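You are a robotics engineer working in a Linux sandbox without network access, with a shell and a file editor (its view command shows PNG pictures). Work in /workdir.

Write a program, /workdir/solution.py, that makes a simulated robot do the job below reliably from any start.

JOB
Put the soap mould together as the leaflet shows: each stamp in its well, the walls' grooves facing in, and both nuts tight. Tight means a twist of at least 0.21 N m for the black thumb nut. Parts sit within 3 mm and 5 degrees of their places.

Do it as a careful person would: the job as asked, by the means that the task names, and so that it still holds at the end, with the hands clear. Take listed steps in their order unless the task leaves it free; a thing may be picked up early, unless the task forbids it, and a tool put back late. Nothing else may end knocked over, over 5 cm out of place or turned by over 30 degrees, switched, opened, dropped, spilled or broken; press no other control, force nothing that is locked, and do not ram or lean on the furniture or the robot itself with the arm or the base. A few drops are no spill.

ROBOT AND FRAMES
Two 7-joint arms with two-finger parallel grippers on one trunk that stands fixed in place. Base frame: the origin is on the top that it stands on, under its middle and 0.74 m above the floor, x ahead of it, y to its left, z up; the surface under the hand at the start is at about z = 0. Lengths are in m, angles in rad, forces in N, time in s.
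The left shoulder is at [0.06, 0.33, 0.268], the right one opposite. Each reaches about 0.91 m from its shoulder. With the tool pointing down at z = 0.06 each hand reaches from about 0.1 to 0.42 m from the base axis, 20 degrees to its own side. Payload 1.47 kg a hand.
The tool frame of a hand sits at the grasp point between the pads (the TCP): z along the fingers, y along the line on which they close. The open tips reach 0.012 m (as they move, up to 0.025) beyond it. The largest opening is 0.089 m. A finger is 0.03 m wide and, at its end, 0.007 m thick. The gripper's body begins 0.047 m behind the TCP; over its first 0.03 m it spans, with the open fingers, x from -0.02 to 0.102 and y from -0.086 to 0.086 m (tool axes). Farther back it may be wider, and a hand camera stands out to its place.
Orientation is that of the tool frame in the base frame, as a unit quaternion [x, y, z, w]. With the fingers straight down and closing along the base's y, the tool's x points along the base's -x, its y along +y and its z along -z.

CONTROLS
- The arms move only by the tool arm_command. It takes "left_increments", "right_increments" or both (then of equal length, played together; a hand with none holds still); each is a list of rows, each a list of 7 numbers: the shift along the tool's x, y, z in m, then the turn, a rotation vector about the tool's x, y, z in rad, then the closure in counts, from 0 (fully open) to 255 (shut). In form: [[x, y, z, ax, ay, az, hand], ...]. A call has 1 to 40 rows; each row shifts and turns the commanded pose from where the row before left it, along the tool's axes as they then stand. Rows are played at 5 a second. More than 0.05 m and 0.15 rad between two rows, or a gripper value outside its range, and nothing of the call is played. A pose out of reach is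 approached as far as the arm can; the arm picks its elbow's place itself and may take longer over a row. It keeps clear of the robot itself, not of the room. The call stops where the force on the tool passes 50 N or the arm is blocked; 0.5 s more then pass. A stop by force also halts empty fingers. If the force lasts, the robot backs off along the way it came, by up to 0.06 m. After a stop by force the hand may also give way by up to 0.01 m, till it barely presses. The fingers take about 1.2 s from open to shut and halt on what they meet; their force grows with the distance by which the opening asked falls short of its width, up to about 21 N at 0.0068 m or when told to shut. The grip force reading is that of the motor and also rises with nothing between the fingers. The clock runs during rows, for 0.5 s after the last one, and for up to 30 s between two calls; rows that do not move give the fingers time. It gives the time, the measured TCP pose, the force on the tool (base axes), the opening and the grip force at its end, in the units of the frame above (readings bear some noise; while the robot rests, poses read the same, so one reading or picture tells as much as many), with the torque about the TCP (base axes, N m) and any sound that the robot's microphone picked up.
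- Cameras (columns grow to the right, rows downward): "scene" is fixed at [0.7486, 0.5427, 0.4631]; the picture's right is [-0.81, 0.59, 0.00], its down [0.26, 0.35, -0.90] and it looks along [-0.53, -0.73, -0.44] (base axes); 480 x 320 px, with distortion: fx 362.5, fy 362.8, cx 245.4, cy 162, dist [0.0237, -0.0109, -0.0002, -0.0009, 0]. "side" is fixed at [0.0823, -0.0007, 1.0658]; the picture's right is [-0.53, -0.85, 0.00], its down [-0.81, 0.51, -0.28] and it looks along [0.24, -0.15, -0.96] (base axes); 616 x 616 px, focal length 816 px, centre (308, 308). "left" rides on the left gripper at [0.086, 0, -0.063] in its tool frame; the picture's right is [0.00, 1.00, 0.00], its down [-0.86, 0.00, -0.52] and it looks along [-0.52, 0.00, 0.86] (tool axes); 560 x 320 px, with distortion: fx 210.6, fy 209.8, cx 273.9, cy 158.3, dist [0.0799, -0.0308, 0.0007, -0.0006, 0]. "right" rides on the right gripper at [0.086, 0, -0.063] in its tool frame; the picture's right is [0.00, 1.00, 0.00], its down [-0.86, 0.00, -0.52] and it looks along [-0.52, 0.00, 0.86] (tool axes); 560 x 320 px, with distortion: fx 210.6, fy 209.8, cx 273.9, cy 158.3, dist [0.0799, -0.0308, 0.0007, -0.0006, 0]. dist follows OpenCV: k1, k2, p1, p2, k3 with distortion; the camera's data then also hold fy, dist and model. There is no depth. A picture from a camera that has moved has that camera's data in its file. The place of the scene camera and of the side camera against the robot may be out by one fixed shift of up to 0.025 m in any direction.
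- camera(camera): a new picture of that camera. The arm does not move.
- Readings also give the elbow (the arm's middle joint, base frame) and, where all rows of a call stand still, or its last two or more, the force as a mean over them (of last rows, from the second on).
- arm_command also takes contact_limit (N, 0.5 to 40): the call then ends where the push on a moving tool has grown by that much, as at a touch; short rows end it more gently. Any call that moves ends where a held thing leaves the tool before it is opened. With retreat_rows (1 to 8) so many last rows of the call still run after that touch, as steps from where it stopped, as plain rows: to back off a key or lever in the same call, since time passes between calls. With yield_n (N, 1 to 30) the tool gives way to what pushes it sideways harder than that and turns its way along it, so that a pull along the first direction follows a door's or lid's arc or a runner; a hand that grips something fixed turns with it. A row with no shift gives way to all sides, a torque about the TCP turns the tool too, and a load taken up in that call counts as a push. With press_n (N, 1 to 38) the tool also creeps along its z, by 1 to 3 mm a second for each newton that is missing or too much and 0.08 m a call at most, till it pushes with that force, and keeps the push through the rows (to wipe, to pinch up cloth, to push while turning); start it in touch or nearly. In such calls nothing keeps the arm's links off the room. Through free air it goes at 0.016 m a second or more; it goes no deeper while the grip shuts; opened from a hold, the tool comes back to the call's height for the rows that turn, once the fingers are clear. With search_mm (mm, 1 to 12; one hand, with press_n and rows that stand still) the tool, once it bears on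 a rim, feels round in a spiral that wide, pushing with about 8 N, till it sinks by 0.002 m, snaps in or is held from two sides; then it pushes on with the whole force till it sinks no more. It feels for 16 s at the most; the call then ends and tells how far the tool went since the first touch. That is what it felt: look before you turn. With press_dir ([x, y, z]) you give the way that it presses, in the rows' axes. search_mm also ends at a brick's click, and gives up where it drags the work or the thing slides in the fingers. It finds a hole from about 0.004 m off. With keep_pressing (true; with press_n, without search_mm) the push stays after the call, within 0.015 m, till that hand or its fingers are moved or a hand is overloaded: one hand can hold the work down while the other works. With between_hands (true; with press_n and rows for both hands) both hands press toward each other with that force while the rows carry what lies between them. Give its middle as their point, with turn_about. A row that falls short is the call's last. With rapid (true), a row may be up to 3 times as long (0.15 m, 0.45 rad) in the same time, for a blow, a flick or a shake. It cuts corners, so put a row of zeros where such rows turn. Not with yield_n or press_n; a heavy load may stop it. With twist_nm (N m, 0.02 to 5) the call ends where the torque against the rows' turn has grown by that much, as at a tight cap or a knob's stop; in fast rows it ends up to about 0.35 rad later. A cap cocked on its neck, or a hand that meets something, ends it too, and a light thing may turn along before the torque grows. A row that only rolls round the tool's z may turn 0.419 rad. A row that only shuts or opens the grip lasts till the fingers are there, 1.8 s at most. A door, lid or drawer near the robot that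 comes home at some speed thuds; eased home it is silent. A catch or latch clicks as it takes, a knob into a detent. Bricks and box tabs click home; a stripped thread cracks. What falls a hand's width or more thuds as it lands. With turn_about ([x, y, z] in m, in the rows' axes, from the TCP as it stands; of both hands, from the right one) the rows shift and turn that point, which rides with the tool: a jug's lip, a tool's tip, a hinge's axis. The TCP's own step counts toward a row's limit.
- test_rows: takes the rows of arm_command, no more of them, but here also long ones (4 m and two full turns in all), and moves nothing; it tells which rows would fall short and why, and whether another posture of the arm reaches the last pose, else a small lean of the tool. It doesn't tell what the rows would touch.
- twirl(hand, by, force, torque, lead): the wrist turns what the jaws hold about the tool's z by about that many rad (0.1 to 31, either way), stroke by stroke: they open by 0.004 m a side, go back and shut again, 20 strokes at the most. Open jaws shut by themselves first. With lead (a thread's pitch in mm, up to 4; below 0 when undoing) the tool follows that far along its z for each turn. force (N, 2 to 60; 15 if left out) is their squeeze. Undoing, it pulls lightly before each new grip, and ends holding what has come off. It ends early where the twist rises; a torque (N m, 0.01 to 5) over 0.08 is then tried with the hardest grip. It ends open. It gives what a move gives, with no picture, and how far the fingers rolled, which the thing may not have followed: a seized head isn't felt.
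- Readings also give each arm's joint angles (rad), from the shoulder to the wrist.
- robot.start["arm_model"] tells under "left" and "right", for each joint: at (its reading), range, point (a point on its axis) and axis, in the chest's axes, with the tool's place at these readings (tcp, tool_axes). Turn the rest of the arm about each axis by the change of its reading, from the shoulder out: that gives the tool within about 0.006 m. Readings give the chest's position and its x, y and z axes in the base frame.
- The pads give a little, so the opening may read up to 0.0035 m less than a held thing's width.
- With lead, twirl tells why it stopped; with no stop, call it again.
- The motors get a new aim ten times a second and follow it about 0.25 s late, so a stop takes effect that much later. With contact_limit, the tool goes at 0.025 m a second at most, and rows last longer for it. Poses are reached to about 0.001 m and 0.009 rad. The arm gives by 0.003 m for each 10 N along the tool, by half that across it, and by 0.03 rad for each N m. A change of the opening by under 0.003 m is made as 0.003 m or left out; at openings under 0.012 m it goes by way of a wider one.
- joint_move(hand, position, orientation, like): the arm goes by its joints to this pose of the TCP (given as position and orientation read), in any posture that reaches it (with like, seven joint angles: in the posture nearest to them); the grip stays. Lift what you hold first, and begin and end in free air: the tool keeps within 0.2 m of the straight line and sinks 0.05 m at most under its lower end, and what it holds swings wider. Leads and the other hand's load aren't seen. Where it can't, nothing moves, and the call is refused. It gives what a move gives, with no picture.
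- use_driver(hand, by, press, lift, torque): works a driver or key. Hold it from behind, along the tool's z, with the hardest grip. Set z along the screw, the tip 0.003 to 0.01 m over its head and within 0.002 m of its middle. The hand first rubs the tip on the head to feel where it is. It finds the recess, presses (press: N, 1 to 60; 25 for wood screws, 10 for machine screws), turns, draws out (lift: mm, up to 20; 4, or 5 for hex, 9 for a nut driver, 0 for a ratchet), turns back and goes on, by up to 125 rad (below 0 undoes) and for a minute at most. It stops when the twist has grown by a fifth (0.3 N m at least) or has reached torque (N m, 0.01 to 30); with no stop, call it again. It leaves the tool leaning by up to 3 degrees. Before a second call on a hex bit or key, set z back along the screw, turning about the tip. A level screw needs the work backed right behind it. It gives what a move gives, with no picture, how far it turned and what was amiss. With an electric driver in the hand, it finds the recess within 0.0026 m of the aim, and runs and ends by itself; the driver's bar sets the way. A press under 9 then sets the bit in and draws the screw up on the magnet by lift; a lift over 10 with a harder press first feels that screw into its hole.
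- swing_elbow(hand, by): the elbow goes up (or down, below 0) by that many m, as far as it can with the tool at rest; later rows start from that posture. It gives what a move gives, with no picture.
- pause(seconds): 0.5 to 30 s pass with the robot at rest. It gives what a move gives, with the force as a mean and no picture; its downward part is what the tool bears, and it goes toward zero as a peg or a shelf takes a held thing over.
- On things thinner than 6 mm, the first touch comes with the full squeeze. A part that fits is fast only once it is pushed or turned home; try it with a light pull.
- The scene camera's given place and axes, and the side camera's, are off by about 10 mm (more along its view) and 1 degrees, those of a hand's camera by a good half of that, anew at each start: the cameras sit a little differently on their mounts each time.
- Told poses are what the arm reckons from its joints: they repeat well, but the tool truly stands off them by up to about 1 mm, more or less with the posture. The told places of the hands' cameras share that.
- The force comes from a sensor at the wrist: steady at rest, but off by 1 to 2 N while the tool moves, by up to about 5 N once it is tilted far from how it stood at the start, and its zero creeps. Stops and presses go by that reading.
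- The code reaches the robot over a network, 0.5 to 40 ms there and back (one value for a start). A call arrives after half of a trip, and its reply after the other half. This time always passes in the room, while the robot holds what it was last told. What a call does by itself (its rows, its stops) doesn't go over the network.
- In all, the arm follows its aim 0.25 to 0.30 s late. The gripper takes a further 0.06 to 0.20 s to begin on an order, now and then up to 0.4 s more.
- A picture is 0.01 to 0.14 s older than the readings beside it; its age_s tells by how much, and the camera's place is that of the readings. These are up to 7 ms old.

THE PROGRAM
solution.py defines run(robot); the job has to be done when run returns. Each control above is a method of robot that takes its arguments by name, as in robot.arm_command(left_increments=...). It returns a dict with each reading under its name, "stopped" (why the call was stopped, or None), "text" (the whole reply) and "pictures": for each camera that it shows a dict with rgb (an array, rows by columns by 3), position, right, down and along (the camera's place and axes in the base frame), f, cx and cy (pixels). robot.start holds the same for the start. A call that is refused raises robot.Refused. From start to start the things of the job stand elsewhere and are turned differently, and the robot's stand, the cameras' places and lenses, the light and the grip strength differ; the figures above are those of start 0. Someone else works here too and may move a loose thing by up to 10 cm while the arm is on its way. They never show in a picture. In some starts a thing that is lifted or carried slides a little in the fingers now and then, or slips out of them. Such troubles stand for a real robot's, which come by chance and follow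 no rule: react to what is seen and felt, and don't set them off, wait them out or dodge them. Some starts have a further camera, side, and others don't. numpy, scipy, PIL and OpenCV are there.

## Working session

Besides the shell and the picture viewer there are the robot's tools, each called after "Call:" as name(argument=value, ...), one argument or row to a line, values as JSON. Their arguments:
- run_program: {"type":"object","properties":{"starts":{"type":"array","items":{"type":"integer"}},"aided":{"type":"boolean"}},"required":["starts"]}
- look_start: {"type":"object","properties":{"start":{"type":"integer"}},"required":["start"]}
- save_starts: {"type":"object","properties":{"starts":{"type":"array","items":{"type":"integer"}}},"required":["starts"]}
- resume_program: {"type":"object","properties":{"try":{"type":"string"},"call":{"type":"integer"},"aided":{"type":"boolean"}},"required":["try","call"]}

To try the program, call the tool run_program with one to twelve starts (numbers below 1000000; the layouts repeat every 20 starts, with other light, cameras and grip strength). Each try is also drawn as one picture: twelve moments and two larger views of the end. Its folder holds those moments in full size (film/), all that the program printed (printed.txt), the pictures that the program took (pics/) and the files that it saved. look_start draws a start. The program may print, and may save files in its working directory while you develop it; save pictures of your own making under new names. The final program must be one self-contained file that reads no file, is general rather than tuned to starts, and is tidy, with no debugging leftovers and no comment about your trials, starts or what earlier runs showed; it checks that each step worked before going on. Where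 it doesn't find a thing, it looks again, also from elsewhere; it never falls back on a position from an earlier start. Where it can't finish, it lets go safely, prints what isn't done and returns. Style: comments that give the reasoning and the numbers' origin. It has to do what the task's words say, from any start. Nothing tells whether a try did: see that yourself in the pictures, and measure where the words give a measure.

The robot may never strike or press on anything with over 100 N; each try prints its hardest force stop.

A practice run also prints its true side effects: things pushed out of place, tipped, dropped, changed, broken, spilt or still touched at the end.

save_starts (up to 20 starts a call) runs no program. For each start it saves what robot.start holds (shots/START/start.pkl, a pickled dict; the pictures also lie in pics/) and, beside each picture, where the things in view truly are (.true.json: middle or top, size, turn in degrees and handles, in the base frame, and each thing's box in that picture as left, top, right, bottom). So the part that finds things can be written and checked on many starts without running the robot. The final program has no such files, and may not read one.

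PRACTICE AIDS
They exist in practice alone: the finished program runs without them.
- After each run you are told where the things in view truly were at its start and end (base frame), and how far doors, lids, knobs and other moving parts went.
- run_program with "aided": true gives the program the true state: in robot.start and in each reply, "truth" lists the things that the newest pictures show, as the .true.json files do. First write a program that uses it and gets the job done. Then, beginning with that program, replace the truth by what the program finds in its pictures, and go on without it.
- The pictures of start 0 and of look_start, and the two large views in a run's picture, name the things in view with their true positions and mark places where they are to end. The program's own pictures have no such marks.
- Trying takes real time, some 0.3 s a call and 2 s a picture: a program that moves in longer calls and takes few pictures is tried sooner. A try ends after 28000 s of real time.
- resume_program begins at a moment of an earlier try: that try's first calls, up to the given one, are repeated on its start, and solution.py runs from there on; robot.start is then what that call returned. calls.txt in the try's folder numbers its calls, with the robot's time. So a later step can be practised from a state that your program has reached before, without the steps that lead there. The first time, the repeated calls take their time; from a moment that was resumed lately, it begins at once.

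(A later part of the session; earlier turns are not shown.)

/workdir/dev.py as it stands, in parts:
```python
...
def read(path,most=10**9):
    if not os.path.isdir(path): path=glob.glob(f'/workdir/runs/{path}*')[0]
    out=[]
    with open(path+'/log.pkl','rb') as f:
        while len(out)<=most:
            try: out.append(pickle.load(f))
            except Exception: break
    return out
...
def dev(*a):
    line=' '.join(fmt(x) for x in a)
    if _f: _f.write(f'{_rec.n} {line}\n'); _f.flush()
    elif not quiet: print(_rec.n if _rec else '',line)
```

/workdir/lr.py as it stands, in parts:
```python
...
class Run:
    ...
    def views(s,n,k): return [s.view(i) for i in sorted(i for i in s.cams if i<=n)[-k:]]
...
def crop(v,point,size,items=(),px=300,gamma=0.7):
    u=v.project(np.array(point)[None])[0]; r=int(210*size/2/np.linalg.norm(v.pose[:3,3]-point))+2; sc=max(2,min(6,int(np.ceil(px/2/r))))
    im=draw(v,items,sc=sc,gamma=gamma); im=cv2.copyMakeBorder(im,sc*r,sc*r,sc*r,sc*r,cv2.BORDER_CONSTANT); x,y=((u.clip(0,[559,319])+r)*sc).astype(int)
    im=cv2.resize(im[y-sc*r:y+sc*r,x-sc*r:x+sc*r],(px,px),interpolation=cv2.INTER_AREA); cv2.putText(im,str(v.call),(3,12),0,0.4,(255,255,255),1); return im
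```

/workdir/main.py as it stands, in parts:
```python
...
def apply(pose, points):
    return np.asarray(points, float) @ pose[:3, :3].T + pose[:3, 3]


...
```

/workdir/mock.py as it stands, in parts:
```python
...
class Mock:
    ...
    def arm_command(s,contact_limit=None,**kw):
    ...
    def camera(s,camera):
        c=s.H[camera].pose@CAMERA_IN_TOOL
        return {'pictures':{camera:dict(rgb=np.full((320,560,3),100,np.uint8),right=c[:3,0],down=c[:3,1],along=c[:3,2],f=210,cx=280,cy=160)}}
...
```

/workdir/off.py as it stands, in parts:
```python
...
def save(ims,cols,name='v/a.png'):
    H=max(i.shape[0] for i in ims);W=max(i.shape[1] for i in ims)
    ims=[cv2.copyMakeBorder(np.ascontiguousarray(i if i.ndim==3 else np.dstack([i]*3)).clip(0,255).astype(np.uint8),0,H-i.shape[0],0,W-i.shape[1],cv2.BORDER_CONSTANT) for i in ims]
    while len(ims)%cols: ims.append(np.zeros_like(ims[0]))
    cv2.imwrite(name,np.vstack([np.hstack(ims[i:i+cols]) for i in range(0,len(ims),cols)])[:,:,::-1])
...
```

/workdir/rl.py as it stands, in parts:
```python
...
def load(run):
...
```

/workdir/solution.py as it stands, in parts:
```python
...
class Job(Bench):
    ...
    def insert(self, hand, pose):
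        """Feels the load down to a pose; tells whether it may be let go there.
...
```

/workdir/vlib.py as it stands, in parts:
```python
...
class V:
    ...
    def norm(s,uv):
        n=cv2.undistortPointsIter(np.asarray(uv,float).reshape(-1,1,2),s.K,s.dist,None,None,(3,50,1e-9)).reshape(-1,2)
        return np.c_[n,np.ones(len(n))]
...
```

```bash
cd /workdir; for s in 166 176 174 173; do echo == $s; grep -E "INJECT|MISHAP|handover|direct (long|cross) div|spare|shut|felt|stopped short|measure (long|cross) div" runs/024_start$s/dev.txt | awk '/measure/{m=$0;next} /shut/{if(m)print m; if(m)print; m="";next} {print}' | cut -c1-190 | awk '/direct long div/{f=1} f' ; done
```

```text
== 166
519 direct long divider left <0.0 0.0 27.0|r180.0 p-0.0 y0.0> 0.0220 0.38 [0.13 -0.28 0.00 2.92 0.00 0.51 -1.45] 1.01
526   measure long divider <333.1 295.0 27.7|r0.6 p0.0 y89.9> 0.82 -> <333.3 294.9 27.9|r0.0 p0.0 y89.9> 0.79
529   shut 0.0039 [0.49 0.42 0.81] [-0.06 0.06 -0.01]
531 INJECT 0.0039 -0.13
533 MISHAP the long divider slipped out of the fingers <333.2 295.0 145.9|r-0.1 p-0.2 y-90.1>
552 direct long divider left <0.0 0.0 27.0|r180.0 p-0.0 y0.0> 0.0220 0.39 [0.11 -0.30 0.00 2.93 0.00 0.51 -1.47] 1.01
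559   measure long divider <332.2 301.3 27.5|r0.4 p0.0 y89.9> 0.80 -> <332.3 301.2 27.8|r0.0 p0.0 y89.9> 0.79
562   shut 0.0039 [0.61 0.38 0.90] [-0.09 0.03 0.00]
564 INJECT 0.0039 0.14
567 MISHAP the long divider slipped out of the fingers <336.8 258.1 145.8|r0.0 p-0.0 y-90.0>
586 handover long divider left <-55.0 23.0 -0.0|r90.0 p-0.0 y0.0> <27.0 0.0 27.0|r180.0 p-0.0 y0.0> <360.0 0.0 230.0|r45.0 p-0.0 y0.0>
593   measure long divider <330.5 250.3 19.4|r-88.1 p6.0 y97.9> 0.85 -> <330.5 250.3 19.4|r-88.1 p6.0 y97.9> 0.85
596   shut 0.0173 [0.91 0.82 4.51] [-0.02 -0.21 -0.10]
598 MISHAP the fingers did not get the long divider 
606 handover long divider left <55.0 23.0 -0.0|r90.0 p-0.0 y0.0> <-14.0 -0.0 27.0|r180.0 p-0.0 y180.0> <360.0 0.0 230.0|r45.0 p-0.0 y0.0>
613   measure long divider <327.2 249.5 19.6|r-88.6 p6.1 y98.9> 0.80 -> <327.2 249.5 19.6|r-88.6 p6.1 y98.9> 0.80
616   shut 0.0156 [0.50 0.46 1.18] [-0.05 0.07 -0.02]
618 MISHAP the fingers did not get the long divider 
638 spare long divider True <14.0 -23.0 0.0|r-90.0 p-0.0 y0.0> <324.9 262.3 31.9|r180.0 p-0.0 y69.7> 0.0520 <212.0 -39.4 33.0|r180.0 p-0.0 y-90.0>
645   measure long divider <320.1 248.9 17.1|r-114.4 p-0.1 y69.6> 0.72 -> <320.1 248.9 17.1|r-114.4 p-0.1 y69.6> 0.72
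648   shut 0.0039 [0.88 0.24 1.96] [-0.12 0.07 0.00]
650 MISHAP the fingers did not get the long divider 
658 spare long divider True <-14.0 -23.0 0.0|r-90.0 p-0.0 y0.0> <312.6 263.6 32.3|r180.0 p-0.0 y-104.0> 0.0720 <212.0 -11.4 33.0|r180.0 p-0.0 y-90.0>
665   measure long divider <309.3 250.1 17.0|r113.3 p0.0 y75.9> 0.78 -> <309.3 250.1 17.0|r113.3 p0.0 y75.9> 0.78
668   shut 0.0039 [1.03 0.43 2.77] [0.15 -0.06 -0.06]
670 MISHAP the fingers did not get the long divider 
678 handover long divider left <55.0 -0.0 -27.0|r-0.0 p-0.0 y0.0> <-14.0 -0.0 27.0|r180.0 p-0.0 y180.0> <360.0 0.0 230.0|r-90.0 p0.0 y180.0>
686   measure long divider <310.0 249.8 28.3|r-179.3 p0.2 y75.8> 0.85 -> <310.1 249.8 27.9|r-180.0 p0.0 y75.8> 0.82
689   shut 0.0039 [0.38 0.55 0.77] [-0.09 0.03 0.00]
731 direct cross divider left <-27.0 -0.0 27.0|r180.0 p-0.0 y180.0> 0.0220 0.46 [-0.16 0.06 0.00 2.56 0.01 0.54 1.41] 1.01
738   measure cross divider <437.0 361.8 27.6|r0.7 p-0.4 y89.8> 0.79 -> <437.2 361.9 27.9|r0.0 p-0.0 y89.9> 0.76
741   shut 0.0039 [0.61 0.54 0.60] [-0.08 0.06 -0.02]
768 direct cross divider left <27.0 0.0 27.0|r180.0 p-0.0 y0.0> 0.0220 0.32 [0.33 0.09 0.00 2.51 0.00 0.54 -1.24] 1.01
775   measure cross divider <437.0 228.2 27.5|r0.6 p0.7 y90.1> 0.69 -> <437.2 228.2 27.9|r0.0 p0.0 y90.0> 0.67
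778   shut 0.0039 [0.63 0.57 0.58] [-0.11 0.06 -0.01]
== 176
599 direct long divider left <0.0 0.0 27.0|r180.0 p-0.0 y0.0> 0.0220 0.63 [0.33 -0.40 0.00 3.02 0.00 0.53 -1.22] 1.04
606   measure long divider <295.2 248.8 27.7|r0.3 p0.1 y91.5> 0.84 -> <295.4 248.6 28.4|r0.0 p0.0 y91.5> 0.81
609   shut 0.0039 [0.49 -0.12 0.98] [-0.02 0.08 0.01]
635 direct cross divider left <27.0 0.0 27.0|r180.0 p-0.0 y0.0> 0.0220 0.42 [0.11 -0.07 0.00 2.70 0.02 0.51 -1.45] 1.00
642   measure cross divider <397.3 318.7 27.7|r0.5 p0.6 y91.6> 0.78 -> <397.3 318.7 27.7|r0.5 p0.6 y91.6> 0.78
645   shut 0.0039 [0.44 -0.15 0.79] [10.0 20.0 10.0]m
672 direct cross divider left <27.0 -0.0 27.0|r180.0 p-0.0 y180.0> 0.0220 0.37 [0.34 -0.01 0.00 2.64 -0.01 0.52 -1.20] 1.00
679   measure cross divider <400.8 184.6 27.9|r0.5 p0.3 y91.6> 0.77 -> <401.0 184.6 28.5|r0.0 p0.0 y91.6> 0.74
682   shut 0.0039 [0.41 -0.05 0.58] [-10.0 40.0 10.0]m
684 INJECT 0.0039 1
687 MISHAP the cross divider slipped out of the fingers <312.2 -86.9 144.6|r-0.3 p0.0 y90.6>
706 direct cross divider right <31.3 0.0 26.6|r180.0 p10.0 y-0.0> 0.0220 0.48 [0.80 -0.24 0.00 2.71 0.14 0.52 -0.88] 1.26
713   measure cross divider <310.9 -83.6 75.9|r-3.0 p-19.0 y89.9> 0.73 -> <310.9 -83.6 75.9|r-3.0 p-19.0 y89.9> 0.73
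716   shut 0.0039 [0.26 0.18 -0.30] [30.0 10.0 30.0]m
718 INJECT 0.0039 1
721 MISHAP the cross divider slipped out of the fingers <312.7 -87.9 144.7|r0.0 p-0.0 y90.1>
740 handover cross divider left <45.5 -23.0 0.0|r-90.0 p-0.0 y0.0> <-27.0 0.0 27.0|r180.0 p-0.0 y180.0> <360.0 0.0 230.0|r-45.0 p0.0 y180.0>
751   felt [0.2 0.1 -3.0]m [0.10 0.20 1.10]
748   measure cross divider <327.3 -83.8 75.7|r89.9 p0.2 y91.2> 0.83 -> <327.3 -83.1 75.1|r90.0 p-0.0 y91.1> 0.80
753   shut 0.0400 [-0.06 0.22 0.66] [-40.0 20.0 20.0]m
756 MISHAP the cross divider slipped out of the fingers <331.3 -38.4 236.1|r-50.7 p-0.3 y150.8>
775 handover cross divider right <45.5 23.0 -0.0|r90.0 p-0.0 y0.0> <-27.0 0.0 27.0|r180.0 p-0.0 y180.0> <360.0 0.0 230.0|r45.0 p0.0 y-180.0>
782   measure cross divider <322.2 -40.8 71.4|r82.2 p-37.4 y96.7> 0.68 -> <322.2 -40.8 71.4|r82.2 p-37.4 y96.7> 0.68
785   shut 0.0000 [-2.38 -1.47 3.46] [0.05 0.03 0.05]
787 MISHAP the fingers did not get the cross divider 
813 handover cross divider right <45.5 23.0 -0.0|r90.0 p-0.0 y0.0> <-27.0 0.0 27.0|r180.0 p-0.0 y180.0> <360.0 0.0 230.0|r45.0 p0.0 y-180.0>
820   measure cross divider <331.1 -40.5 70.2|r90.0 p-37.0 y90.2> 0.67 -> <331.1 -40.5 70.2|r90.0 p-37.0 y90.2> 0.67
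823   shut 0.0000 [-0.83 -1.08 2.85] [0.03 -0.02 0.06]
825 MISHAP the fingers did not get the cross divider 
833 handover cross divider left <45.5 23.0 -0.0|r-90.0 p0.0 y-180.0> <-27.0 0.0 27.0|r180.0 p-0.0 y180.0> <360.0 0.0 230.0|r45.0 p-0.0 y0.0>
841   measure cross divider <331.4 -39.5 71.7|r85.8 p-35.3 y94.7> 0.78 -> <331.4 -39.5 71.7|r85.8 p-35.3 y94.7> 0.78
844   shut 0.0400 [0.85 0.39 0.12] [-0.06 0.12 0.10]
== 174
477 direct long divider left <-4.3 0.0 26.6|r180.0 p-10.0 y0.0> 0.0220 0.55 [0.40 -0.22 0.00 2.88 0.39 0.44 -1.52] 1.29
484   measure long divider <333.5 195.0 27.7|r0.1 p-0.1 y90.0> 0.77 -> <333.6 194.9 28.1|r0.0 p-0.0 y90.1> 0.76
487   shut 0.0039 [-0.43 0.30 0.28] [-0.05 -0.06 0.04]
513 direct cross divider left <27.0 -0.0 27.0|r180.0 p-0.0 y180.0> 0.0220 0.39 [0.11 0.04 0.00 2.57 0.00 0.53 -1.46] 1.00
520   measure cross divider <437.6 261.8 28.6|r1.0 p0.6 y90.1> 0.76 -> <437.6 261.8 28.6|r1.0 p0.6 y90.1> 0.76
523   shut 0.0039 [-0.42 0.57 0.09] [-0.10 -0.05 0.01]
549 direct cross divider left <27.0 -0.0 27.0|r180.0 p-0.0 y180.0> 0.0220 0.30 [0.44 0.14 0.00 2.44 -0.00 0.56 -1.13] 1.00
556   measure cross divider <437.4 127.3 28.2|r0.7 p0.6 y90.1> 0.70 -> <437.6 127.4 28.1|r0.0 p0.0 y90.1> 0.67
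559   shut 0.0039 [-0.65 0.54 0.03] [-0.09 -0.10 0.01]
561 INJECT 0.0039 0.37
564 MISHAP the cross divider slipped out of the fingers <411.7 11.3 145.4|r0.1 p0.0 y90.2>
583 handover cross divider right <45.5 23.0 -0.0|r-90.0 p0.0 y-180.0> <-27.0 0.0 27.0|r180.0 p-0.0 y-0.0> <360.0 0.0 230.0|r45.0 p0.0 y180.0>
594   felt [-0.2 -0.0 -2.2]m [-0.10 -0.20 -0.20]
591   measure cross divider <388.8 3.0 0.6|r-89.8 p0.5 y86.7> 0.82 -> <388.8 3.0 0.6|r-89.8 p0.5 y86.7> 0.82
596   shut 0.0400 [0.02 -0.11 -0.11] [0.07 -0.01 -0.03]
649 INJECT 0.0140 0.99
652 MISHAP the clamp bar slipped out of the fingers <339.9 -334.7 162.6|r-172.9 p7.3 y-1.8>
684 INJECT 0.0140 1
687 MISHAP the clamp bar slipped out of the fingers <337.1 -184.4 130.7|r-0.2 p-0.0 y-1.1>
903 spare thumb nut False <10.0 -33.8 0.0|r-90.0 p-0.0 y0.0> <246.7 -332.0 43.2|r-145.1 p-12.4 y89.5> 0.0210 <349.1 -15.1 56.3|r180.0 p-0.0 y45.0>
909 MISHAP the thumb nut is no longer where it was 
940 spare thumb nut False <16.5 0.0 13.8|r180.0 p50.0 y-0.0> <231.5 -349.3 39.3|r-180.0 p-40.0 y89.2> 0.0480 <348.4 -15.8 39.0|r180.0 p25.0 y45.0>
953 INJECT 0.0288 -0.11
955 MISHAP the thumb nut slipped out of the fingers <231.6 -335.9 139.3|r179.6 p-89.9 y-90.6>
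992 spare thumb nut False <16.5 0.0 13.8|r180.0 p50.0 y-0.0> <231.1 -349.6 39.3|r-180.0 p-40.0 y89.0> 0.0480 <348.4 -15.8 39.0|r180.0 p25.0 y45.0>
== 173
761 direct long divider left <4.3 0.0 26.6|r180.0 p10.0 y-0.0> 0.0220 0.84 [0.39 -0.30 0.00 2.96 -0.56 0.44 -0.66] 1.26
768   measure long divider <330.3 245.5 27.5|r-10.1 p-0.1 y89.7> 0.84 -> <330.3 245.5 27.5|r-10.1 p-0.1 y89.7> 0.84
771   shut 0.0039 [-1.12 0.76 -0.55] [-0.13 -0.27 0.00]
803 direct cross divider left <27.0 0.0 27.0|r180.0 p-0.0 y0.0> 0.0220 0.95 [-0.01 0.16 0.00 2.39 -0.03 0.78 1.58] 1.01
810   measure cross divider <438.9 311.8 28.1|r11.0 p-0.5 y89.5> 0.79 -> <438.9 311.8 28.1|r11.0 p-0.5 y89.5> 0.79
813   shut 0.0039 [-1.06 0.64 -0.65] [-0.10 -0.20 0.20]
857 spare cross divider True <-40.0 23.0 -0.0|r90.0 p-0.0 y0.0> <339.7 143.8 32.1|r180.0 p0.0 y-41.1> 0.0640 <212.0 -10.5 33.0|r180.0 p-0.0 y-90.0>
864   measure cross divider <369.5 117.3 26.0|r-75.1 p12.7 y140.5> 0.68 -> <369.5 117.3 26.0|r-75.1 p12.7 y140.5> 0.68
867   shut 0.0394 [-2.53 0.54 1.12] [-0.06 -0.24 -0.03]
882 handover cross divider right <45.5 -23.0 0.0|r-90.0 p-0.0 y0.0> <-27.0 0.0 27.0|r180.0 p-0.0 y180.0> <360.0 0.0 230.0|r-45.0 p-0.0 y-0.0>
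890   measure cross divider <210.3 -53.9 1.0|r90.7 p0.2 y-92.7> 0.78 -> <210.3 -53.9 1.0|r90.7 p0.2 y-92.7> 0.78
893   shut 0.0402 [-0.73 -0.84 1.43] [-10.0 20.0 -20.0]m
```

```bash
cd /workdir; export OMP_NUM_THREADS=1 OPENBLAS_NUM_THREADS=1; cat > t41.py <<'E'
import dev,numpy as np,sys
from scipy.spatial.transform import Rotation
for run,ns in (('024_start171',(840,863)),('024_start174',(596,)),('024_start173',(893,)),('024_start172',(811,832,873,909,934)),('024_start166',(596,616)),('024_start176',(753,))):
    log=dev.read(run,max(ns)+1)
    for n in ns:
        print(run,n)
        for i in range(n-3,n+1):
            nm,kw,r=log[i]
            if nm!='arm_command': continue
            h=[k for k in kw if k.endswith('increments')][0].split('_')[0]
            R=Rotation.from_quat(r[h+'_orientation']).as_matrix()
            print('  ',i,len(kw[h+'_increments']),kw[h+'_increments'][-1][6],np.round(np.array(r[h+'_position'])*1000,1),'slope %.1f'%np.degrees(np.arcsin(R[2,1])),'open',r[h+'_opening'],r[h+'_ft_force'],r[h+'_wrist_torque'],(r['stopped'] or '')[:30], [(np.round(np.array(t['centre'])*1000,1).tolist(),t.get('tilt')) for t in r.get('truth',[]) if 'divider' in t['name'] and t.get('tilt')])
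E
python t41.py
```

```text
024_start171 840
   837 4 89 [349.3  -1.   24. ] slope 0.3 open 0.0581 [0.0, -0.7, 0.6] [0.12, 0.01, 0.01]  [([355.0, 44.0, 2.0], 90)]
   838 4 89 [349.5  -0.7  22. ] slope 0.3 open 0.0581 [0.0, -0.6, 0.6] [0.14, 0.0, 0.01] stopped in row 4 (right hand): [([355.0, 44.0, 2.0], 90)]
   839 2 89 [349.5  -1.   25. ] slope 0.3 open 0.0581 [0.0, -0.7, 0.2] [0.14, 0.0, 0.01]  [([355.0, 44.0, 2.0], 90)]
   840 1 255 [3.504e+02 2.000e-01 2.890e+01] slope 0.7 open 0.0 [0.3, -0.8, 0.3] [0.14, 0.05, 0.01] stopped in row 1 (right hand): [([371.0, 45.0, 2.0], 90)]
024_start171 863
   860 4 89 [371.4  -0.9  25.1] slope -0.1 open 0.0583 [0.1, -0.9, 0.5] [0.15, 0.02, 0.01]  [([373.0, 44.0, 2.0], 90)]
   861 4 89 [371.4  -0.6  21.6] slope -0.1 open 0.0583 [0.1, -0.8, 0.8] [0.12, 0.04, 0.01] stopped in row 4 (right hand): [([373.0, 44.0, 2.0], 90)]
   862 2 89 [371.9  -0.5  24.7] slope -0.1 open 0.0583 [0.3, -0.7, 0.3] [0.13, 0.05, 0.01]  [([373.0, 44.0, 2.0], 90)]
   863 1 255 [371.9  -0.5  24.5] slope -0.1 open 0.04 [0.1, -0.8, 0.7] [0.13, 0.04, 0.01]  [([373.0, 44.0, 2.0], 90)]
024_start174 596
   593 4 89 [385.8 -42.4  23.9] slope -0.1 open 0.0577 [0.2, 0.0, -0.3] [-0.02, 0.02, -0.01]  [([389.0, 3.0, 2.0], 90)]
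   594 4 89 [386.1 -42.3  21.8] slope -0.1 open 0.0577 [-0.1, -0.2, -0.2] [0.03, -0.03, -0.02] stopped in row 4 (right hand): [([389.0, 3.0, 2.0], 90)]
   595 2 89 [386.  -42.4  24.1] slope -0.1 open 0.0577 [0.1, 0.0, -0.4] [-0.01, 0.0, -0.02]  [([389.0, 3.0, 2.0], 90)]
   596 1 255 [386.2 -42.2  24.5] slope -0.1 open 0.04 [0.0, -0.2, 0.2] [0.07, -0.01, -0.03]  [([389.0, 3.0, 2.0], 90)]
024_start173 893
   891 1 89 [211.8  -8.6  33.4] slope 0.6 open 0.0581 [-0.2, -0.3, -1.0] [0.01, -0.01, -0.02]  [([211.0, -54.0, 2.0], 90)]
   892 5 89 [212.6  -8.8  23.9] slope 0.6 open 0.0581 [0.0, -0.2, -0.9] [0.0, 0.02, -0.02]  [([211.0, -54.0, 2.0], 90)]
   893 1 255 [212.2  -8.2  25. ] slope 0.5 open 0.0402 [-0.9, -1.3, 2.5] [-0.01, 0.02, -0.02]  [([211.0, -53.0, 2.0], 90)]
024_start172 811
   809 1 89 [419.3 273.3  44.4] slope 3.0 open 0.058 [0.3, 0.2, 0.5] [-0.02, 0.03, 0.0]  [([458.0, 253.0, 7.0], 88)]
   810 5 89 [418.9 273.1  33.2] slope 2.8 open 0.058 [0.6, -0.2, 0.6] [0.04, 0.07, -0.01]  [([458.0, 253.0, 7.0], 88)]
   811 1 255 [420.5 274.6  36.8] slope 2.8 open 0.0 [0.2, 0.3, 0.4] [-0.04, 0.0, 0.0] stopped in row 1 (left hand):  [([456.0, 248.0, 8.0], 88)]
024_start172 832
   830 1 89 [434.  261.8  44.8] slope -1.9 open 0.058 [0.3, -0.1, 0.6] [0.01, 0.01, -0.01]  [([457.0, 249.0, 8.0], 88)]
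   831 5 89 [433.7 260.8  32.7] slope -2.0 open 0.058 [0.9, 0.0, 0.9] [0.01, 0.11, -0.01]  [([457.0, 249.0, 8.0], 88)]
   832 1 255 [435.6 261.4  36. ] slope -2.0 open 0.0155 [1.5, 0.9, 2.7] [-0.05, 0.09, 0.0] stopped in row 1 (left hand):  [([455.0, 244.0, 8.0], 88)]
024_start172 873
   871 1 89 [416.6 266.5  44.7] slope -2.1 open 0.058 [0.2, 0.1, 0.5] [-0.02, 0.01, -0.01]  [([455.0, 244.0, 8.0], 88)]
   872 5 89 [415.7 265.8  34.2] slope -2.1 open 0.058 [0.3, 0.2, 0.6] [-0.02, 0.01, -0.01]  [([455.0, 244.0, 8.0], 88)]
   873 1 255 [416.4 266.   36.4] slope -2.1 open 0.0 [0.7, 0.1, 1.2] [0.0, 0.08, -0.01] stopped in row 1 (left hand):  [([452.0, 236.0, 8.0], 88)]
024_start172 909
   907 1 105 [430.  249.2  44.8] slope -2.1 open 0.0528 [0.5, -0.2, 0.6] [0.02, 0.03, -0.01]  [([453.0, 236.0, 8.0], 88)]
   908 5 105 [429.8 247.8  33.3] slope -2.0 open 0.0528 [0.5, 0.1, 0.4] [-0.01, 0.06, -0.01]  [([453.0, 236.0, 8.0], 88)]
   909 1 255 [430.2 248.7  35.6] slope -1.7 open 0.0 [0.5, 0.3, 0.4] [-0.05, 0.06, -0.01] stopped in row 1 (left hand):  [([453.0, 236.0, 8.0], 88)]
024_start172 934
   932 1 89 [441.9 243.8  44.4] slope -1.7 open 0.058 [0.5, 0.1, 0.1] [-0.01, 0.05, -0.01]  [([453.0, 236.0, 8.0], 88)]
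   933 6 89 [441.1 243.1  31.6] slope -1.6 open 0.058 [0.5, 0.0, 0.6] [0.0, 0.04, -0.01]  [([453.0, 236.0, 8.0], 88)]
   934 1 255 [441.1 243.   31.8] slope -1.6 open 0.04 [0.3, -0.2, 1.0] [-0.02, 0.07, -0.01]  [([453.0, 237.0, 8.0], 88)]
024_start166 596
   594 1 89 [324.  307.4  62.5] slope 1.8 open 0.058 [0.8, 0.4, 0.5] [-0.05, 0.09, -0.03]  [([331.0, 250.0, 20.0], 89)]
   595 9 89 [323.4 306.8  36.7] slope 1.8 open 0.058 [0.5, 0.7, 0.7] [-0.09, 0.05, -0.01]  [([331.0, 250.0, 20.0], 89)]
   596 1 255 [326.8 307.2  40.5] slope 1.6 open 0.0173 [-2.0, 1.2, 19.4] [-0.02, -0.21, -0.1]  [([324.0, 249.0, 20.0], 90)]
024_start166 616
   614 1 105 [336.6 198.2  64.2] slope 1.3 open 0.052 [0.6, 0.6, 0.7] [-0.07, 0.07, -0.03]  [([328.0, 249.0, 20.0], 89)]
   615 6 105 [335.6 198.2  48. ] slope 1.4 open 0.052 [0.6, 0.4, 0.8] [-0.03, 0.06, -0.02]  [([328.0, 249.0, 20.0], 89)]
   616 1 255 [335.9 198.   48.8] slope 1.4 open 0.0156 [0.7, 0.4, 0.8] [-0.05, 0.07, -0.02] stopped in row 1 (left hand):  [([321.0, 249.0, 25.0], 98)]
024_start176 753
   750 4 89 [ 328.  -128.2   97.8] slope -0.2 open 0.0575 [-0.2, 0.3, 0.8] [-0.06, -0.02, 0.01]  [([327.0, -84.0, 75.0], 90)]
   751 4 89 [ 328.3 -128.5   95.1] slope -0.2 open 0.0575 [0.1, 0.2, 1.1] [-0.06, 0.03, 0.02] stopped in row 4 (left hand):  [([327.0, -84.0, 75.0], 90)]
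   752 2 89 [ 328.3 -128.5   98.4] slope -0.2 open 0.0575 [0.0, 0.2, 0.4] [-0.06, 0.0, 0.02]  [([327.0, -84.0, 75.0], 90)]
   753 1 255 [ 328.4 -128.6   98.4] slope -0.2 open 0.04 [0.0, 0.2, 0.6] [-0.04, 0.02, 0.02]  [([327.0, -84.0, 75.0], 90)]
```

```bash
cd /workdir; grep -n -B8 -A3 "no way to take the short wall" runs/024_start176/dev.txt | cut -c1-190 | head -70; grep -n -B14 -A6 "nut is not tight" runs/024_start175/dev.txt | cut -c1-220
```

```text
134-385   measure short wall <348.7 186.4 27.7|r0.5 p-0.0 y91.5> 0.78 -> <348.9 186.2 28.5|r0.0 p-0.0 y91.5> 0.74
135-387   last look [0.2 0.5 -0.4]m 0.88 96.33
136-387   measure short wall <348.8 186.4 28.2|r0.5 p0.0 y91.5> 0.77 -> <349.0 186.3 28.5|r0.0 p0.0 y91.5> 0.75
137-390   shut 0.0099 [0.60 0.52 0.78] [-0.07 0.07 0.01]
138-392 INJECT 0.0099 0.99
139-395 MISHAP the short wall slipped out of the fingers <377.0 -84.1 145.5|r-0.0 p-0.1 y90.5>
140-408 found short wall 1 <389.4 -87.1 79.1|r66.5 p0.0 y90.2> 0.80
141-414   measure short wall <389.4 -87.0 79.0|r66.7 p-0.0 y90.3> 0.78 -> <389.4 -87.0 79.0|r66.7 p-0.0 y90.3> 0.78
142:414 MISHAP there is no way to take the short wall where it lies 
143-420   measure short wall <389.4 -86.9 78.7|r66.9 p0.3 y90.4> 0.80 -> <389.4 -86.9 78.7|r66.9 p0.3 y90.4> 0.80
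144:420 MISHAP there is no way to take the short wall where it lies 
145-432 found short wall 1 <389.5 -86.9 79.0|r67.0 p-0.1 y90.3> 0.80
146-438   measure short wall <389.5 -86.9 79.0|r67.0 p-0.1 y90.3> 0.81 -> <389.5 -86.9 79.0|r67.0 p-0.1 y90.3> 0.81
147:438 MISHAP there is no way to take the short wall where it lies 
148-444   measure short wall <389.3 -86.9 78.7|r67.0 p0.2 y90.3> 0.79 -> <389.3 -86.9 78.7|r67.0 p0.2 y90.3> 0.79
149:444 MISHAP there is no way to take the short wall where it lies 
150-456 found short wall 1 <389.5 -86.9 79.2|r66.9 p-0.1 y90.3> 0.81
151-462   measure short wall <389.5 -86.9 79.1|r66.9 p-0.1 y90.3> 0.80 -> <389.5 -86.9 79.1|r66.9 p-0.1 y90.3> 0.80
152-462 spare short wall True <27.0 21.8 -0.0|r90.0 p-0.0 y0.0> <389.3 -59.9 93.4|r-180.0 p0.0 y90.3> 0.0720 <357.0 -314.6 34.8|r180.0 p0.0 y-0.0>
320-950   check thumb nut <0.5 0.9 0.4|r0.3 p-0.2 y-0.0> 0.74 283.76
321-956   measure thumb nut <252.8 -437.5 7.6|r2.8 p-0.0 y-151.0> 0.82 -> <252.9 -437.3 8.5|r0.0 p0.0 y-151.0> 0.79
322-956 direct thumb nut right <4.2 0.0 19.6|r180.0 p12.0 y-0.0> 0.0480 1.86 [-0.51 -0.21 0.00 2.93 0.01 0.63 0.01] 1.36
323-962   last look [-0.4 0.3 -0.2]m 0.83 101.80
324-962   measure thumb nut <253.0 -437.4 8.6|r1.6 p-0.0 y-141.7> 0.80 -> <252.8 -437.2 8.5|r0.0 p0.0 y-141.7> 0.79
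325-964   last look [-0.0 -0.1 -0.1]m 0.73 121.94
326-964   measure thumb nut <253.0 -437.4 8.5|r1.3 p-0.0 y-122.3> 0.78 -> <252.8 -437.3 8.5|r0.0 p0.0 y-122.3> 0.77
327-967   shut 0.0290 [-0.64 0.29 0.29] [-0.06 -0.10 0.01]
328-972   in hand [0.51 1.08 -0.01] [0.72 1.59 -0.00] [0.51 1.08 -0.01]
329-972   base <-0.0 0.3 -0.0|r0.0 p-0.0 y0.2> 0.78 141.56 0.78
330-974   in hand [0.51 1.06 -0.00] [0.70 1.56 -0.00] [0.51 1.06 -0.00]
331-975   feed [0.2 0.1 -0.2]m [-0.22 -0.38 0.84] [0.00 -0.12 0.03] True
332-982   twirl 0.0000 [0.0 -0.0 -0.2]m [-0.44 -0.10 0.00] [1.14 -0.15 0.05 2.53 0.01 0.76 -0.91] the jaws are shut, and hold nothing
333-993   check thumb nut <0.3 -0.5 1.2|r7.2 p-4.1 y-0.3> 0.0745 279.13
334:993 MISHAP the nut is not tight 
335-1000   refresh thumb nut <199.1 16.9 94.4|r8.8 p-5.1 y-13.1> 0.12 172.05
336-1000 found thumb nut 1
337-1012 found thumb nut 1 <213.5 60.3 41.1|r-178.5 p-0.2 y-90.1> 0.60
338-1018   measure thumb nut <213.5 60.3 41.1|r178.6 p-0.0 y78.4> 0.61 -> <213.4 60.2 41.5|r180.0 p0.0 y78.4> 0.60
339-1018 handover thumb nut left <0.0 0.0 -29.1|r0.0 p-0.0 y0.0> <-0.0 0.0 26.9|r180.0 p-0.0 y75.0> <360.0 0.0 230.0|r90.0 p30.0 y0.0>
340-1023   last look [0.6 -0.1 0.1]m 0.58 108.41
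```

```bash
cd /workdir; for d in runs/02[1-4]_*; do [ -f $d/dev.txt ] && awk -v d=$d '/direct thumb nut|handover thumb nut/{f=1; g=$0} f&&/shut/{s=$3} f&&/in hand/{h=$0} f&&/feed/{e=$0} f&&/twirl/{split(g,a,"|"); sub(/^[0-9]+ +in hand/,"",h); sub(/^[0-9]+ +feed/,"",e); print substr(d,6), substr(a[2],1,14), s, substr(h,1,38), substr(e,1,42), $3; f=0}' $d/dev.txt; done
```

```text
021_start135 r180.0 p12.0 y 0.0292  [0.67 0.04 0.00] [0.67 0.06 0.00] [0.  [0.5 -0.2 -0.4]m [0.23 -0.11 -0.48] [-0.1 37.76
021_start135 r180.0 p12.0 y 0.0292  [0.68 0.01 -0.00] [0.68 0.02 -0.00] [  [0.0 -0.4 -0.5]m [-0.75 -1.38 1.34] [-0.0 37.44
023_start141 r180.0 p24.0 y 0.0293  [0.79 0.05 -0.00] [0.79 0.07 -0.00] [  [-0.0 0.9 0.0]m [-0.44 0.17 0.39] [-0.15  38.26
023_start141 r180.0 p-0.0 y 0.0293  [0.55 -0.06 -0.00] [0.55 -0.02 -0.00]  [-0.2 0.6 -0.6]m [-0.09 0.98 -0.43] [-0.2 37.29
023_start142 r180.0 p-24.0  0.0296  [0.63 -0.12 0.00] [0.62 -0.14 0.00] [  [-0.2 -0.2 -0.3]m [-0.46 -0.70 0.69] [0.0 37.85
023_start142 r180.0 p-0.0 y 0.0296  [0.62 -0.18 0.00] [0.63 -0.30 -0.00]   [0.2 -0.4 -0.0]m [-0.01 0.21 0.63] [0.01  38.07
023_start143 r180.0 p12.0 y 0.0296  [0.67 -0.42 0.00] [0.52 -0.14 0.01] [  [0.1 -0.0 -0.4]m [-0.24 0.31 0.74] [0.15  37.99
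023_start143 r180.0 p-0.0 y 0.0296  [0.57 -0.35 0.01] [0.58 -0.46 0.00] [  [0.3 -0.2 -0.6]m [-0.14 0.05 0.76] [0.08  37.99
023_start144 r180.0 p-24.0  0.0300  [0.52 0.04 0.01] [0.53 1.30 0.00] [0.  [-0.3 0.2 -0.5]m [-0.23 0.00 0.40] [-0.01 37.64
023_start144 r180.0 p-0.0 y 0.0297  [0.54 -0.24 0.01] [0.55 -0.42 -0.00]   [0.4 -0.4 0.3]m [0.01 -0.07 0.71] [-0.10  37.57
023_start145 r180.0 p-0.0 y 0.0296  [0.54 -0.14 0.00] [0.55 -0.23 0.00] [  [0.2 0.2 -0.2]m [-0.42 0.28 0.44] [0.04 0 37.74
023_start145 r180.0 p12.0 y 0.0300  [0.68 -0.22 0.01] [0.68 -0.26 0.01] [  [-0.5 0.3 -0.0]m [-0.64 0.04 0.43] [0.09  37.29
023_start148 r180.0 p12.0 y 0.0292  [0.65 -0.19 0.00] [0.65 -0.23 0.00] [  [-0.2 0.0 -0.6]m [-0.47 0.11 0.58] [40.0  37.46
023_start148 r180.0 p-0.0 y 0.0289  [0.53 -0.36 0.00] [0.54 -0.52 0.00] [  [0.0 0.1 -1.1]m [-0.36 -0.13 0.28] [0.10  37.29
023_start149 r180.0 p12.0 y 0.0296  [0.69 -0.01 0.01] [0.69 -0.01 0.00] [  [-0.1 0.0 -0.5]m [0.01 0.08 0.32] [0.0 20 37.41
023_start149 r180.0 p-0.0 y 0.0292  [0.48 -0.04 0.00] [0.48 -0.02 0.00] [  [0.0 -0.5 -0.8]m [-0.11 -1.06 1.02] [-20. 37.29
023_start150 r180.0 p12.0 y 0.0300  [0.68 -0.04 0.00] [0.67 -0.03 0.00] [  [0.1 0.7 -0.0]m [0.21 0.38 0.58] [-0.06 - 37.31
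023_start150 r180.0 p-0.0 y 0.0300  [0.56 -0.04 -0.00] [0.56 -0.02 -0.00]  [-0.6 0.1 -0.5]m [-0.34 -0.22 0.34] [0.09 37.67
023_start157 r180.0 p-0.0 y 0.0295  [0.58 -0.10 0.00] [0.58 -0.11 0.00] [  [-0.1 -0.2 -0.1]m [-0.24 0.31 -0.01] [-0. 38.56
023_start157 r180.0 p-0.0 y 0.0288  [0.30 -0.75 0.00] [0.28 8.12 -0.00] [  [-0.6 -0.7 -3.1]m [0.11 -1.16 -0.59] [-0. 37.31
023_start159 r180.0 p24.0 y 0.0300  [0.56 0.22 0.00] [0.55 0.34 0.01] [0.  [0.6 0.2 2.9]m [0.20 -1.58 0.57] [0.12 -0 38.56
023_start159 r180.0 p-0.0 y 0.0293  [0.53 -0.10 0.00] [0.54 -0.08 -0.00]   [-0.1 -0.3 -0.4]m [0.09 -1.01 0.31] [-30. 37.31
024_start166 r180.0 p-0.0 y 0.0299  [0.52 -0.25 0.00] [0.53 -0.42 0.00] [  [0.1 0.1 -0.9]m [-0.20 0.14 0.43] [-0.01  37.46
024_start166 r180.0 p-0.0 y 0.0297  [0.52 -0.02 -0.00] [0.52 0.04 0.00] [  [-0.0 0.0 -0.6]m [-0.05 -0.49 0.59] [0.05 38.04
024_start171 r180.0 p-24.0  0.0299  [0.49 -0.03 -0.00] [0.50 0.33 -0.00]   [-0.2 0.2 -0.8]m [0.23 -0.08 0.51] [0.16  37.46
024_start171 r180.0 p24.0 y 0.0299  [0.77 -0.24 0.01] [0.29 3.78 -0.01] [  [0.2 -0.2 -0.8]m [-0.46 -0.17 0.72] [0.19 37.46
024_start172 r180.0 p24.0 y 0.0300  [0.73 -0.24 0.01] [0.50 0.11 0.01] [0  [0.1 0.2 -0.5]m [-0.64 -0.09 1.22] [0.00  37.48
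024_start173 r180.0 p12.0 y 0.0296  [0.67 -0.32 0.00] [0.69 -0.43 0.00] [  [-0.1 -0.2 -0.4]m [-0.75 -1.82 0.00] [-0. 37.71
024_start173 r180.0 p-0.0 y 0.0296  [0.53 -0.09 -0.00] [0.53 -0.10 -0.00]  [0.1 -0.2 -0.4]m [0.05 0.20 0.16] [-0.04  37.29
024_start174 r180.0 p12.0 y 0.0297  [0.71 0.05 -0.00] [0.70 0.08 0.00] [0  [0.0 0.0 -0.3]m [-0.01 -0.19 0.77] [0.00  37.41
024_start174 r180.0 p-0.0 y 0.0291  [0.49 -0.32 0.00] [0.52 -0.58 0.00] [  [0.2 -0.4 -0.8]m [0.33 -0.41 0.18] [0.05  37.81
024_start175 r180.0 p12.0 y 0.0290  [0.70 0.11 -0.00] [0.69 0.18 0.00] [0  [0.4 -0.1 2.3]m [-0.62 -0.40 0.98] [-0.06 38.21
024_start175 r180.0 p12.0 y 0.0000  [0.51 1.06 -0.00] [0.70 1.56 -0.00] [  [0.2 0.1 -0.2]m [-0.22 -0.38 0.84] [0.00  0.0000
024_start175 r0.0 p-0.0 y0. 0.0290  [0.59 -0.30 0.00] [0.62 -0.51 -0.00]   [0.3 -0.3 -1.4]m [0.19 0.07 0.69] [-0.04  37.46
024_start176 r180.0 p-24.0  0.0288  [0.35 -0.18 -0.00] [0.35 -0.11 -0.00]  [0.5 0.3 -0.7]m [2.31 -0.08 -1.86] [0.06  37.46
024_start176 r180.0 p12.0 y 0.0292  [0.66 -0.36 0.01] [0.67 -0.46 0.01] [  [-0.5 -0.3 -0.7]m [0.24 0.17 0.54] [-40.0 37.29
024_start178 r180.0 p24.0 y 0.0297  [0.81 -0.21 0.01] [0.53 0.40 0.02] [0  [0.0 0.2 0.0]m [-0.38 1.50 0.88] [0.09 0. 37.46
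024_start178 r180.0 p-36.0  0.0292  [0.50 0.48 -0.00] [0.51 2.18 0.00] [0  [-0.5 -0.3 -0.2]m [-0.24 0.26 0.57] [0.04 37.29
```

```bash
cd /workdir; export OMP_NUM_THREADS=1 OPENBLAS_NUM_THREADS=1; sed -n 972,984p runs/024_start175/calls.txt | cut -c1-200; cat > t42.py <<'E'
from lr import *
R=Run('024_start175',995)
out=[]
for n in (964,972,974,986):
    v=R.views(n,1)[0]
    p=apply(v.tool,[0,0,0.02]) if n!=986 else np.array([.199,.017,.09])
    out.append(crop(v,p,0.10,px=320))
for n in range(960,984):
    nm,kw,r=R.log[n]
    if 'right_position' in r: print(n,nm,[k for k in kw if 'incr' in k],r['right_position'],r['right_opening'],r['right_ft_force'],r.get('sound'))
R2=Run('024_start175',10**9)
n=[int(l.split()[0]) for l in R2.lines if 'in hand' in l and int(l.split()[0])>840 and int(l.split()[0])<950]
print(n)
for k in n[-2:]:
    v=R2.views(k,1)[0]; out.append(crop(v,apply(v.tool,[0,0,0.02]),0.10,px=320))
save(out,3)
E
python t42.py
```

```text
972 1588.5 s camera
973 1590.1 s arm_command
974 1590.1 s camera
975 1593.3 s arm_command
976 1594.2 s arm_command
977 1595.4 s arm_command
978 1596.8 s arm_command
979 1598.7 s joint_move
980 1600.5 s arm_command
981 1601.2 s arm_command
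982 1603.9 s twirl
983 1605.5 s arm_command
984 1606.7 s arm_command
961 arm_command ['right_increments'] [0.2565, -0.439, 0.0996] 0.0476 [-0.6, 0.1, 0.3] None
963 arm_command ['right_increments'] [0.256, -0.4396, 0.0561] 0.0476 [-0.4, 0.1, 0.3] None
965 arm_command ['right_increments'] [0.256, -0.4398, 0.0482] 0.0476 [-0.5, 0.2, 0.0] None
966 arm_command ['right_increments'] [0.2566, -0.4395, 0.0274] 0.0476 [-0.5, 0.2, 0.0] None
967 arm_command ['right_increments'] [0.2565, -0.4394, 0.0278] 0.029 [-0.7, 0.3, 0.3] None
968 arm_command ['right_increments'] [0.256, -0.4391, 0.0576] 0.029 [-0.3, 0.2, 0.0] None
969 arm_command ['right_increments'] [0.2559, -0.4391, 0.1528] 0.0287 [-0.5, 0.2, 0.0] None
970 joint_move [] [0.2012, 0.0232, 0.1526] 0.0287 [-0.5, 0.2, -0.7] None
971 arm_command ['right_increments'] [0.2012, 0.0232, 0.1525] 0.0287 [-0.6, 0.1, -0.8] None
973 arm_command ['right_increments'] [0.201, 0.0223, 0.1308] 0.0287 [-0.6, 0.0, -0.3] None
975 arm_command ['right_increments'] [0.2014, 0.0229, 0.1206] 0.0287 [-0.8, -0.3, 0.3] None
976 arm_command ['right_increments'] [0.2014, 0.0229, 0.1206] 0.0385 [-0.7, -0.1, 0.0] None
977 arm_command ['right_increments'] [0.2012, 0.0227, 0.1511] 0.0385 [-0.4, 0.1, -0.6] None
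978 arm_command ['right_increments'] [0.2012, 0.0227, 0.1508] 0.0444 [-0.5, 0.0, -0.3] None
979 joint_move [] [0.1993, 0.0191, 0.1481] 0.0444 [-0.4, -0.1, -0.3] None
980 arm_command ['right_increments'] [0.1992, 0.0191, 0.1231] 0.0444 [-0.5, -0.1, 0.0] None
981 arm_command ['right_increments'] [0.1993, 0.0191, 0.1232] 0.0444 [-0.4, -0.2, 0.0] None
982 twirl [] [0.1993, 0.0191, 0.1232] 0.0 [-0.4, -0.1, 0.0] None
983 arm_command ['right_increments'] [0.1992, 0.0191, 0.1232] 0.0444 [-0.4, -0.1, 0.0] None
[842, 844, 848, 883, 885]
```

View /workdir/v/a.png

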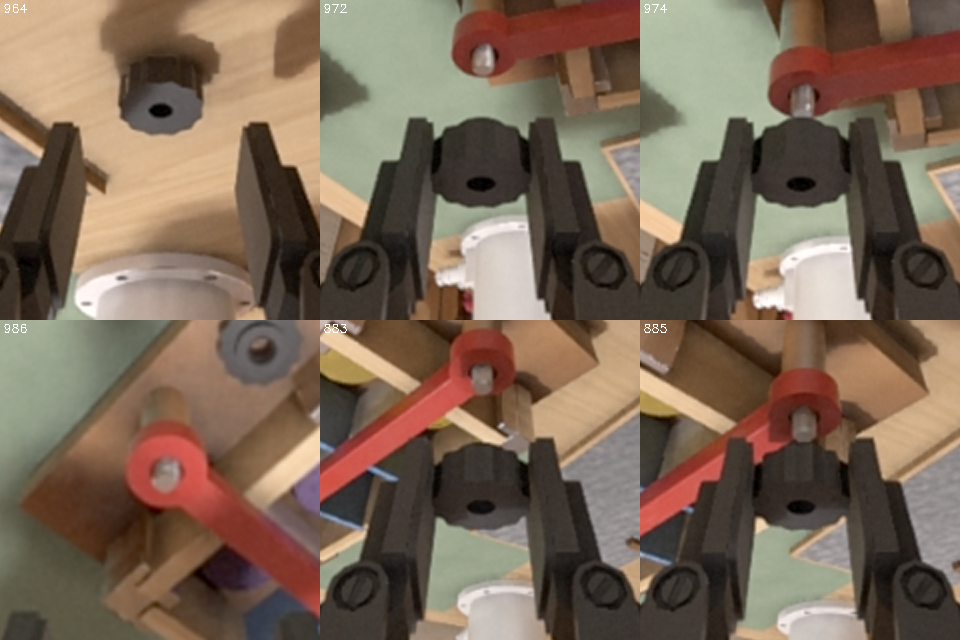

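```bash
cd /workdir; cat > exp2.py <<'E'
import sys; sys.path.insert(0,'/workdir')
import numpy as np, cv2, json
from scipy.spatial.transform import Rotation
def run(robot):
    P=json.load(open('/workdir/exp2.json'))
    r=robot.start; R=Rotation.from_quat(r['right_orientation']).as_matrix(); p0=np.array(r['right_position'])
    ex=R[:,0]*[1,1,0]; ex/=np.linalg.norm(ex); ey=R[:,1]; ez=np.array([0,0,1.])
    c=[255]
    def go(v,n=1,still=0,**kw):
        d=R.T@np.array(v)/1000/n
        r=robot.arm_command(right_increments=[[*map(float,d),0,0,0,c[0]]]*n+[[0]*6+c]*still,**kw); return r
    def say(t,r):
        d=(np.array(r['right_position'])-p0)*1000; f=np.array(r.get('right_mean force',r['right_ft_force']))
        print(t,'x %.1f y %.1f z %.1f'%(d@ex,d@ey,d@ez),'open',r['right_opening'],'F %.1f %.1f %.1f'%(f@ex,f@ey,f@ez),r.get('sound') or '')
    ims=[]
    def pic(): ims.append(cv2.resize(robot.camera(camera='right')['pictures']['right']['rgb'][90:230,200:350],None,fx=2,fy=2,interpolation=cv2.INTER_CUBIC))
    at=np.zeros(2)
    for x,y in P['probe']:
        go(ez*6); d=np.array([x,y])-at; at+=d; go(ex*d[0]+ey*d[1],still=2)
        r=go(-ez*12,12,contact_limit=1.5); say(f'probe {x} {y}',r)
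    pic()
    if P.get('release'):
        c[0]=145; go([0,0,0]); pic(); r=go([0,0,0],still=4); say('open',r); pic()
        r=go(ez*30,3,still=2); say('up',r); pic()
    cv2.imwrite('/workdir/v/a.png',np.hstack(ims)[...,::-1])
E
echo '{"probe":[],"release":1}' > exp2.json; cp exp2.py solution.py
```

```text
(no output)
```

Call:
resume_program(
  try="024_start175",
  call=975,
  aided=true,
)

```text
start 175: the program ran to its end; ended at 1598 s after 7 calls; force stops 0; side effects: none; picture: runs/025_start175/film.png
truly, at the start (base frame, m): soap mould base middle [0.328, -0.01, 0.047], turned -13.0 degrees; long wall middle [0.23, 0.295, 0.028], turned 90.0 degrees; short wall middle [0.386, 0.359, 0.028], turned 90.0 degrees; cross divider middle [0.438, 0.362, 0.028], turned -90.0 degrees; long wall middle [0.282, 0.295, 0.028], turned 90.0 degrees; short wall middle [0.468, 0.343, 0.028], turned 98.0 degrees; cross divider middle [0.438, 0.228, 0.028], turned -90.0 degrees; long divider middle [0.334, 0.295, 0.028], turned -90.0 degrees; lavender stamp middle [0.334, -0.438, 0.007], turned 137.0 degrees; lavender stamp middle [0.309, -0.221, 0.015], turned 60.0 degrees; pine stamp middle [0.379, -0.193, 0.015], turned 107.0 degrees; pine stamp middle [0.379, -0.286, 0.015], turned -90.0 degrees; honey stamp middle [0.514, -0.29, 0.012], turned -178.0 degrees; honey stamp middle [0.451, -0.286, 0.015], turned -90.0 degrees; clamp bar middle [0.35, -0.349, 0.022], turned 0.0 degrees; black thumb nut middle [0.253, -0.437, 0.009], turned -44.0 degrees
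truly, at the end (base frame, m): soap mould base middle [0.328, -0.01, 0.047], turned -12.0 degrees; long wall middle [0.316, -0.065, 0.053], turned -12.0 degrees; short wall middle [0.422, -0.03, 0.053], turned 77.0 degrees; cross divider middle [0.298, -0.003, 0.053], turned 78.0 degrees; long wall middle [0.34, 0.046, 0.053], turned 167.0 degrees; short wall middle [0.234, 0.011, 0.053], turned -102.0 degrees; cross divider middle [0.358, -0.017, 0.053], turned -102.0 degrees; long divider middle [0.328, -0.01, 0.053], turned -13.0 degrees; lavender stamp middle [0.273, 0.03, 0.035], turned -85.0 degrees; lavender stamp middle [0.261, -0.022, 0.035], turned -5.0 degrees; pine stamp middle [0.333, 0.017, 0.035], turned 124.0 degrees; pine stamp middle [0.322, -0.036, 0.035], turned -82.0 degrees; honey stamp middle [0.394, 0.003, 0.035], turned 168.0 degrees; honey stamp middle [0.383, -0.049, 0.035], turned 120.0 degrees; clamp bar middle [0.329, -0.01, 0.079], turned -12.0 degrees; black thumb nut middle [0.213, 0.062, 0.042], turned -100.0 degrees
open x 0.0 y 0.0 z 0.0 open 0.0385 F -0.4 -0.5 -0.1 
up x -0.6 y 0.2 z 30.5 open 0.0385 F -0.5 -0.5 -0.3
```

View /workdir/v/a.png

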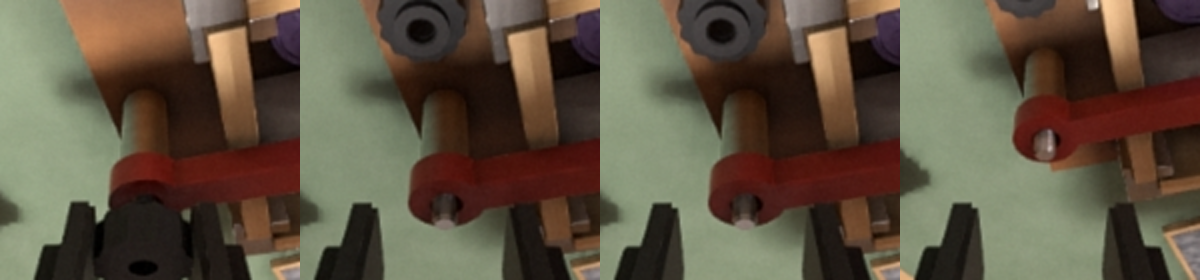

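```bash
cd /workdir; echo '{"probe":[[0,0],[-1,0],[-2,0],[-3,0],[-4,0],[-5,0],[-6,0],[-7,0],[1,0],[2,0],[3,0],[-2,2],[-2,-2],[-2,3],[-2,-3],[-2,0]],"release":1}' > exp2.json
```

```text
(no output)
```

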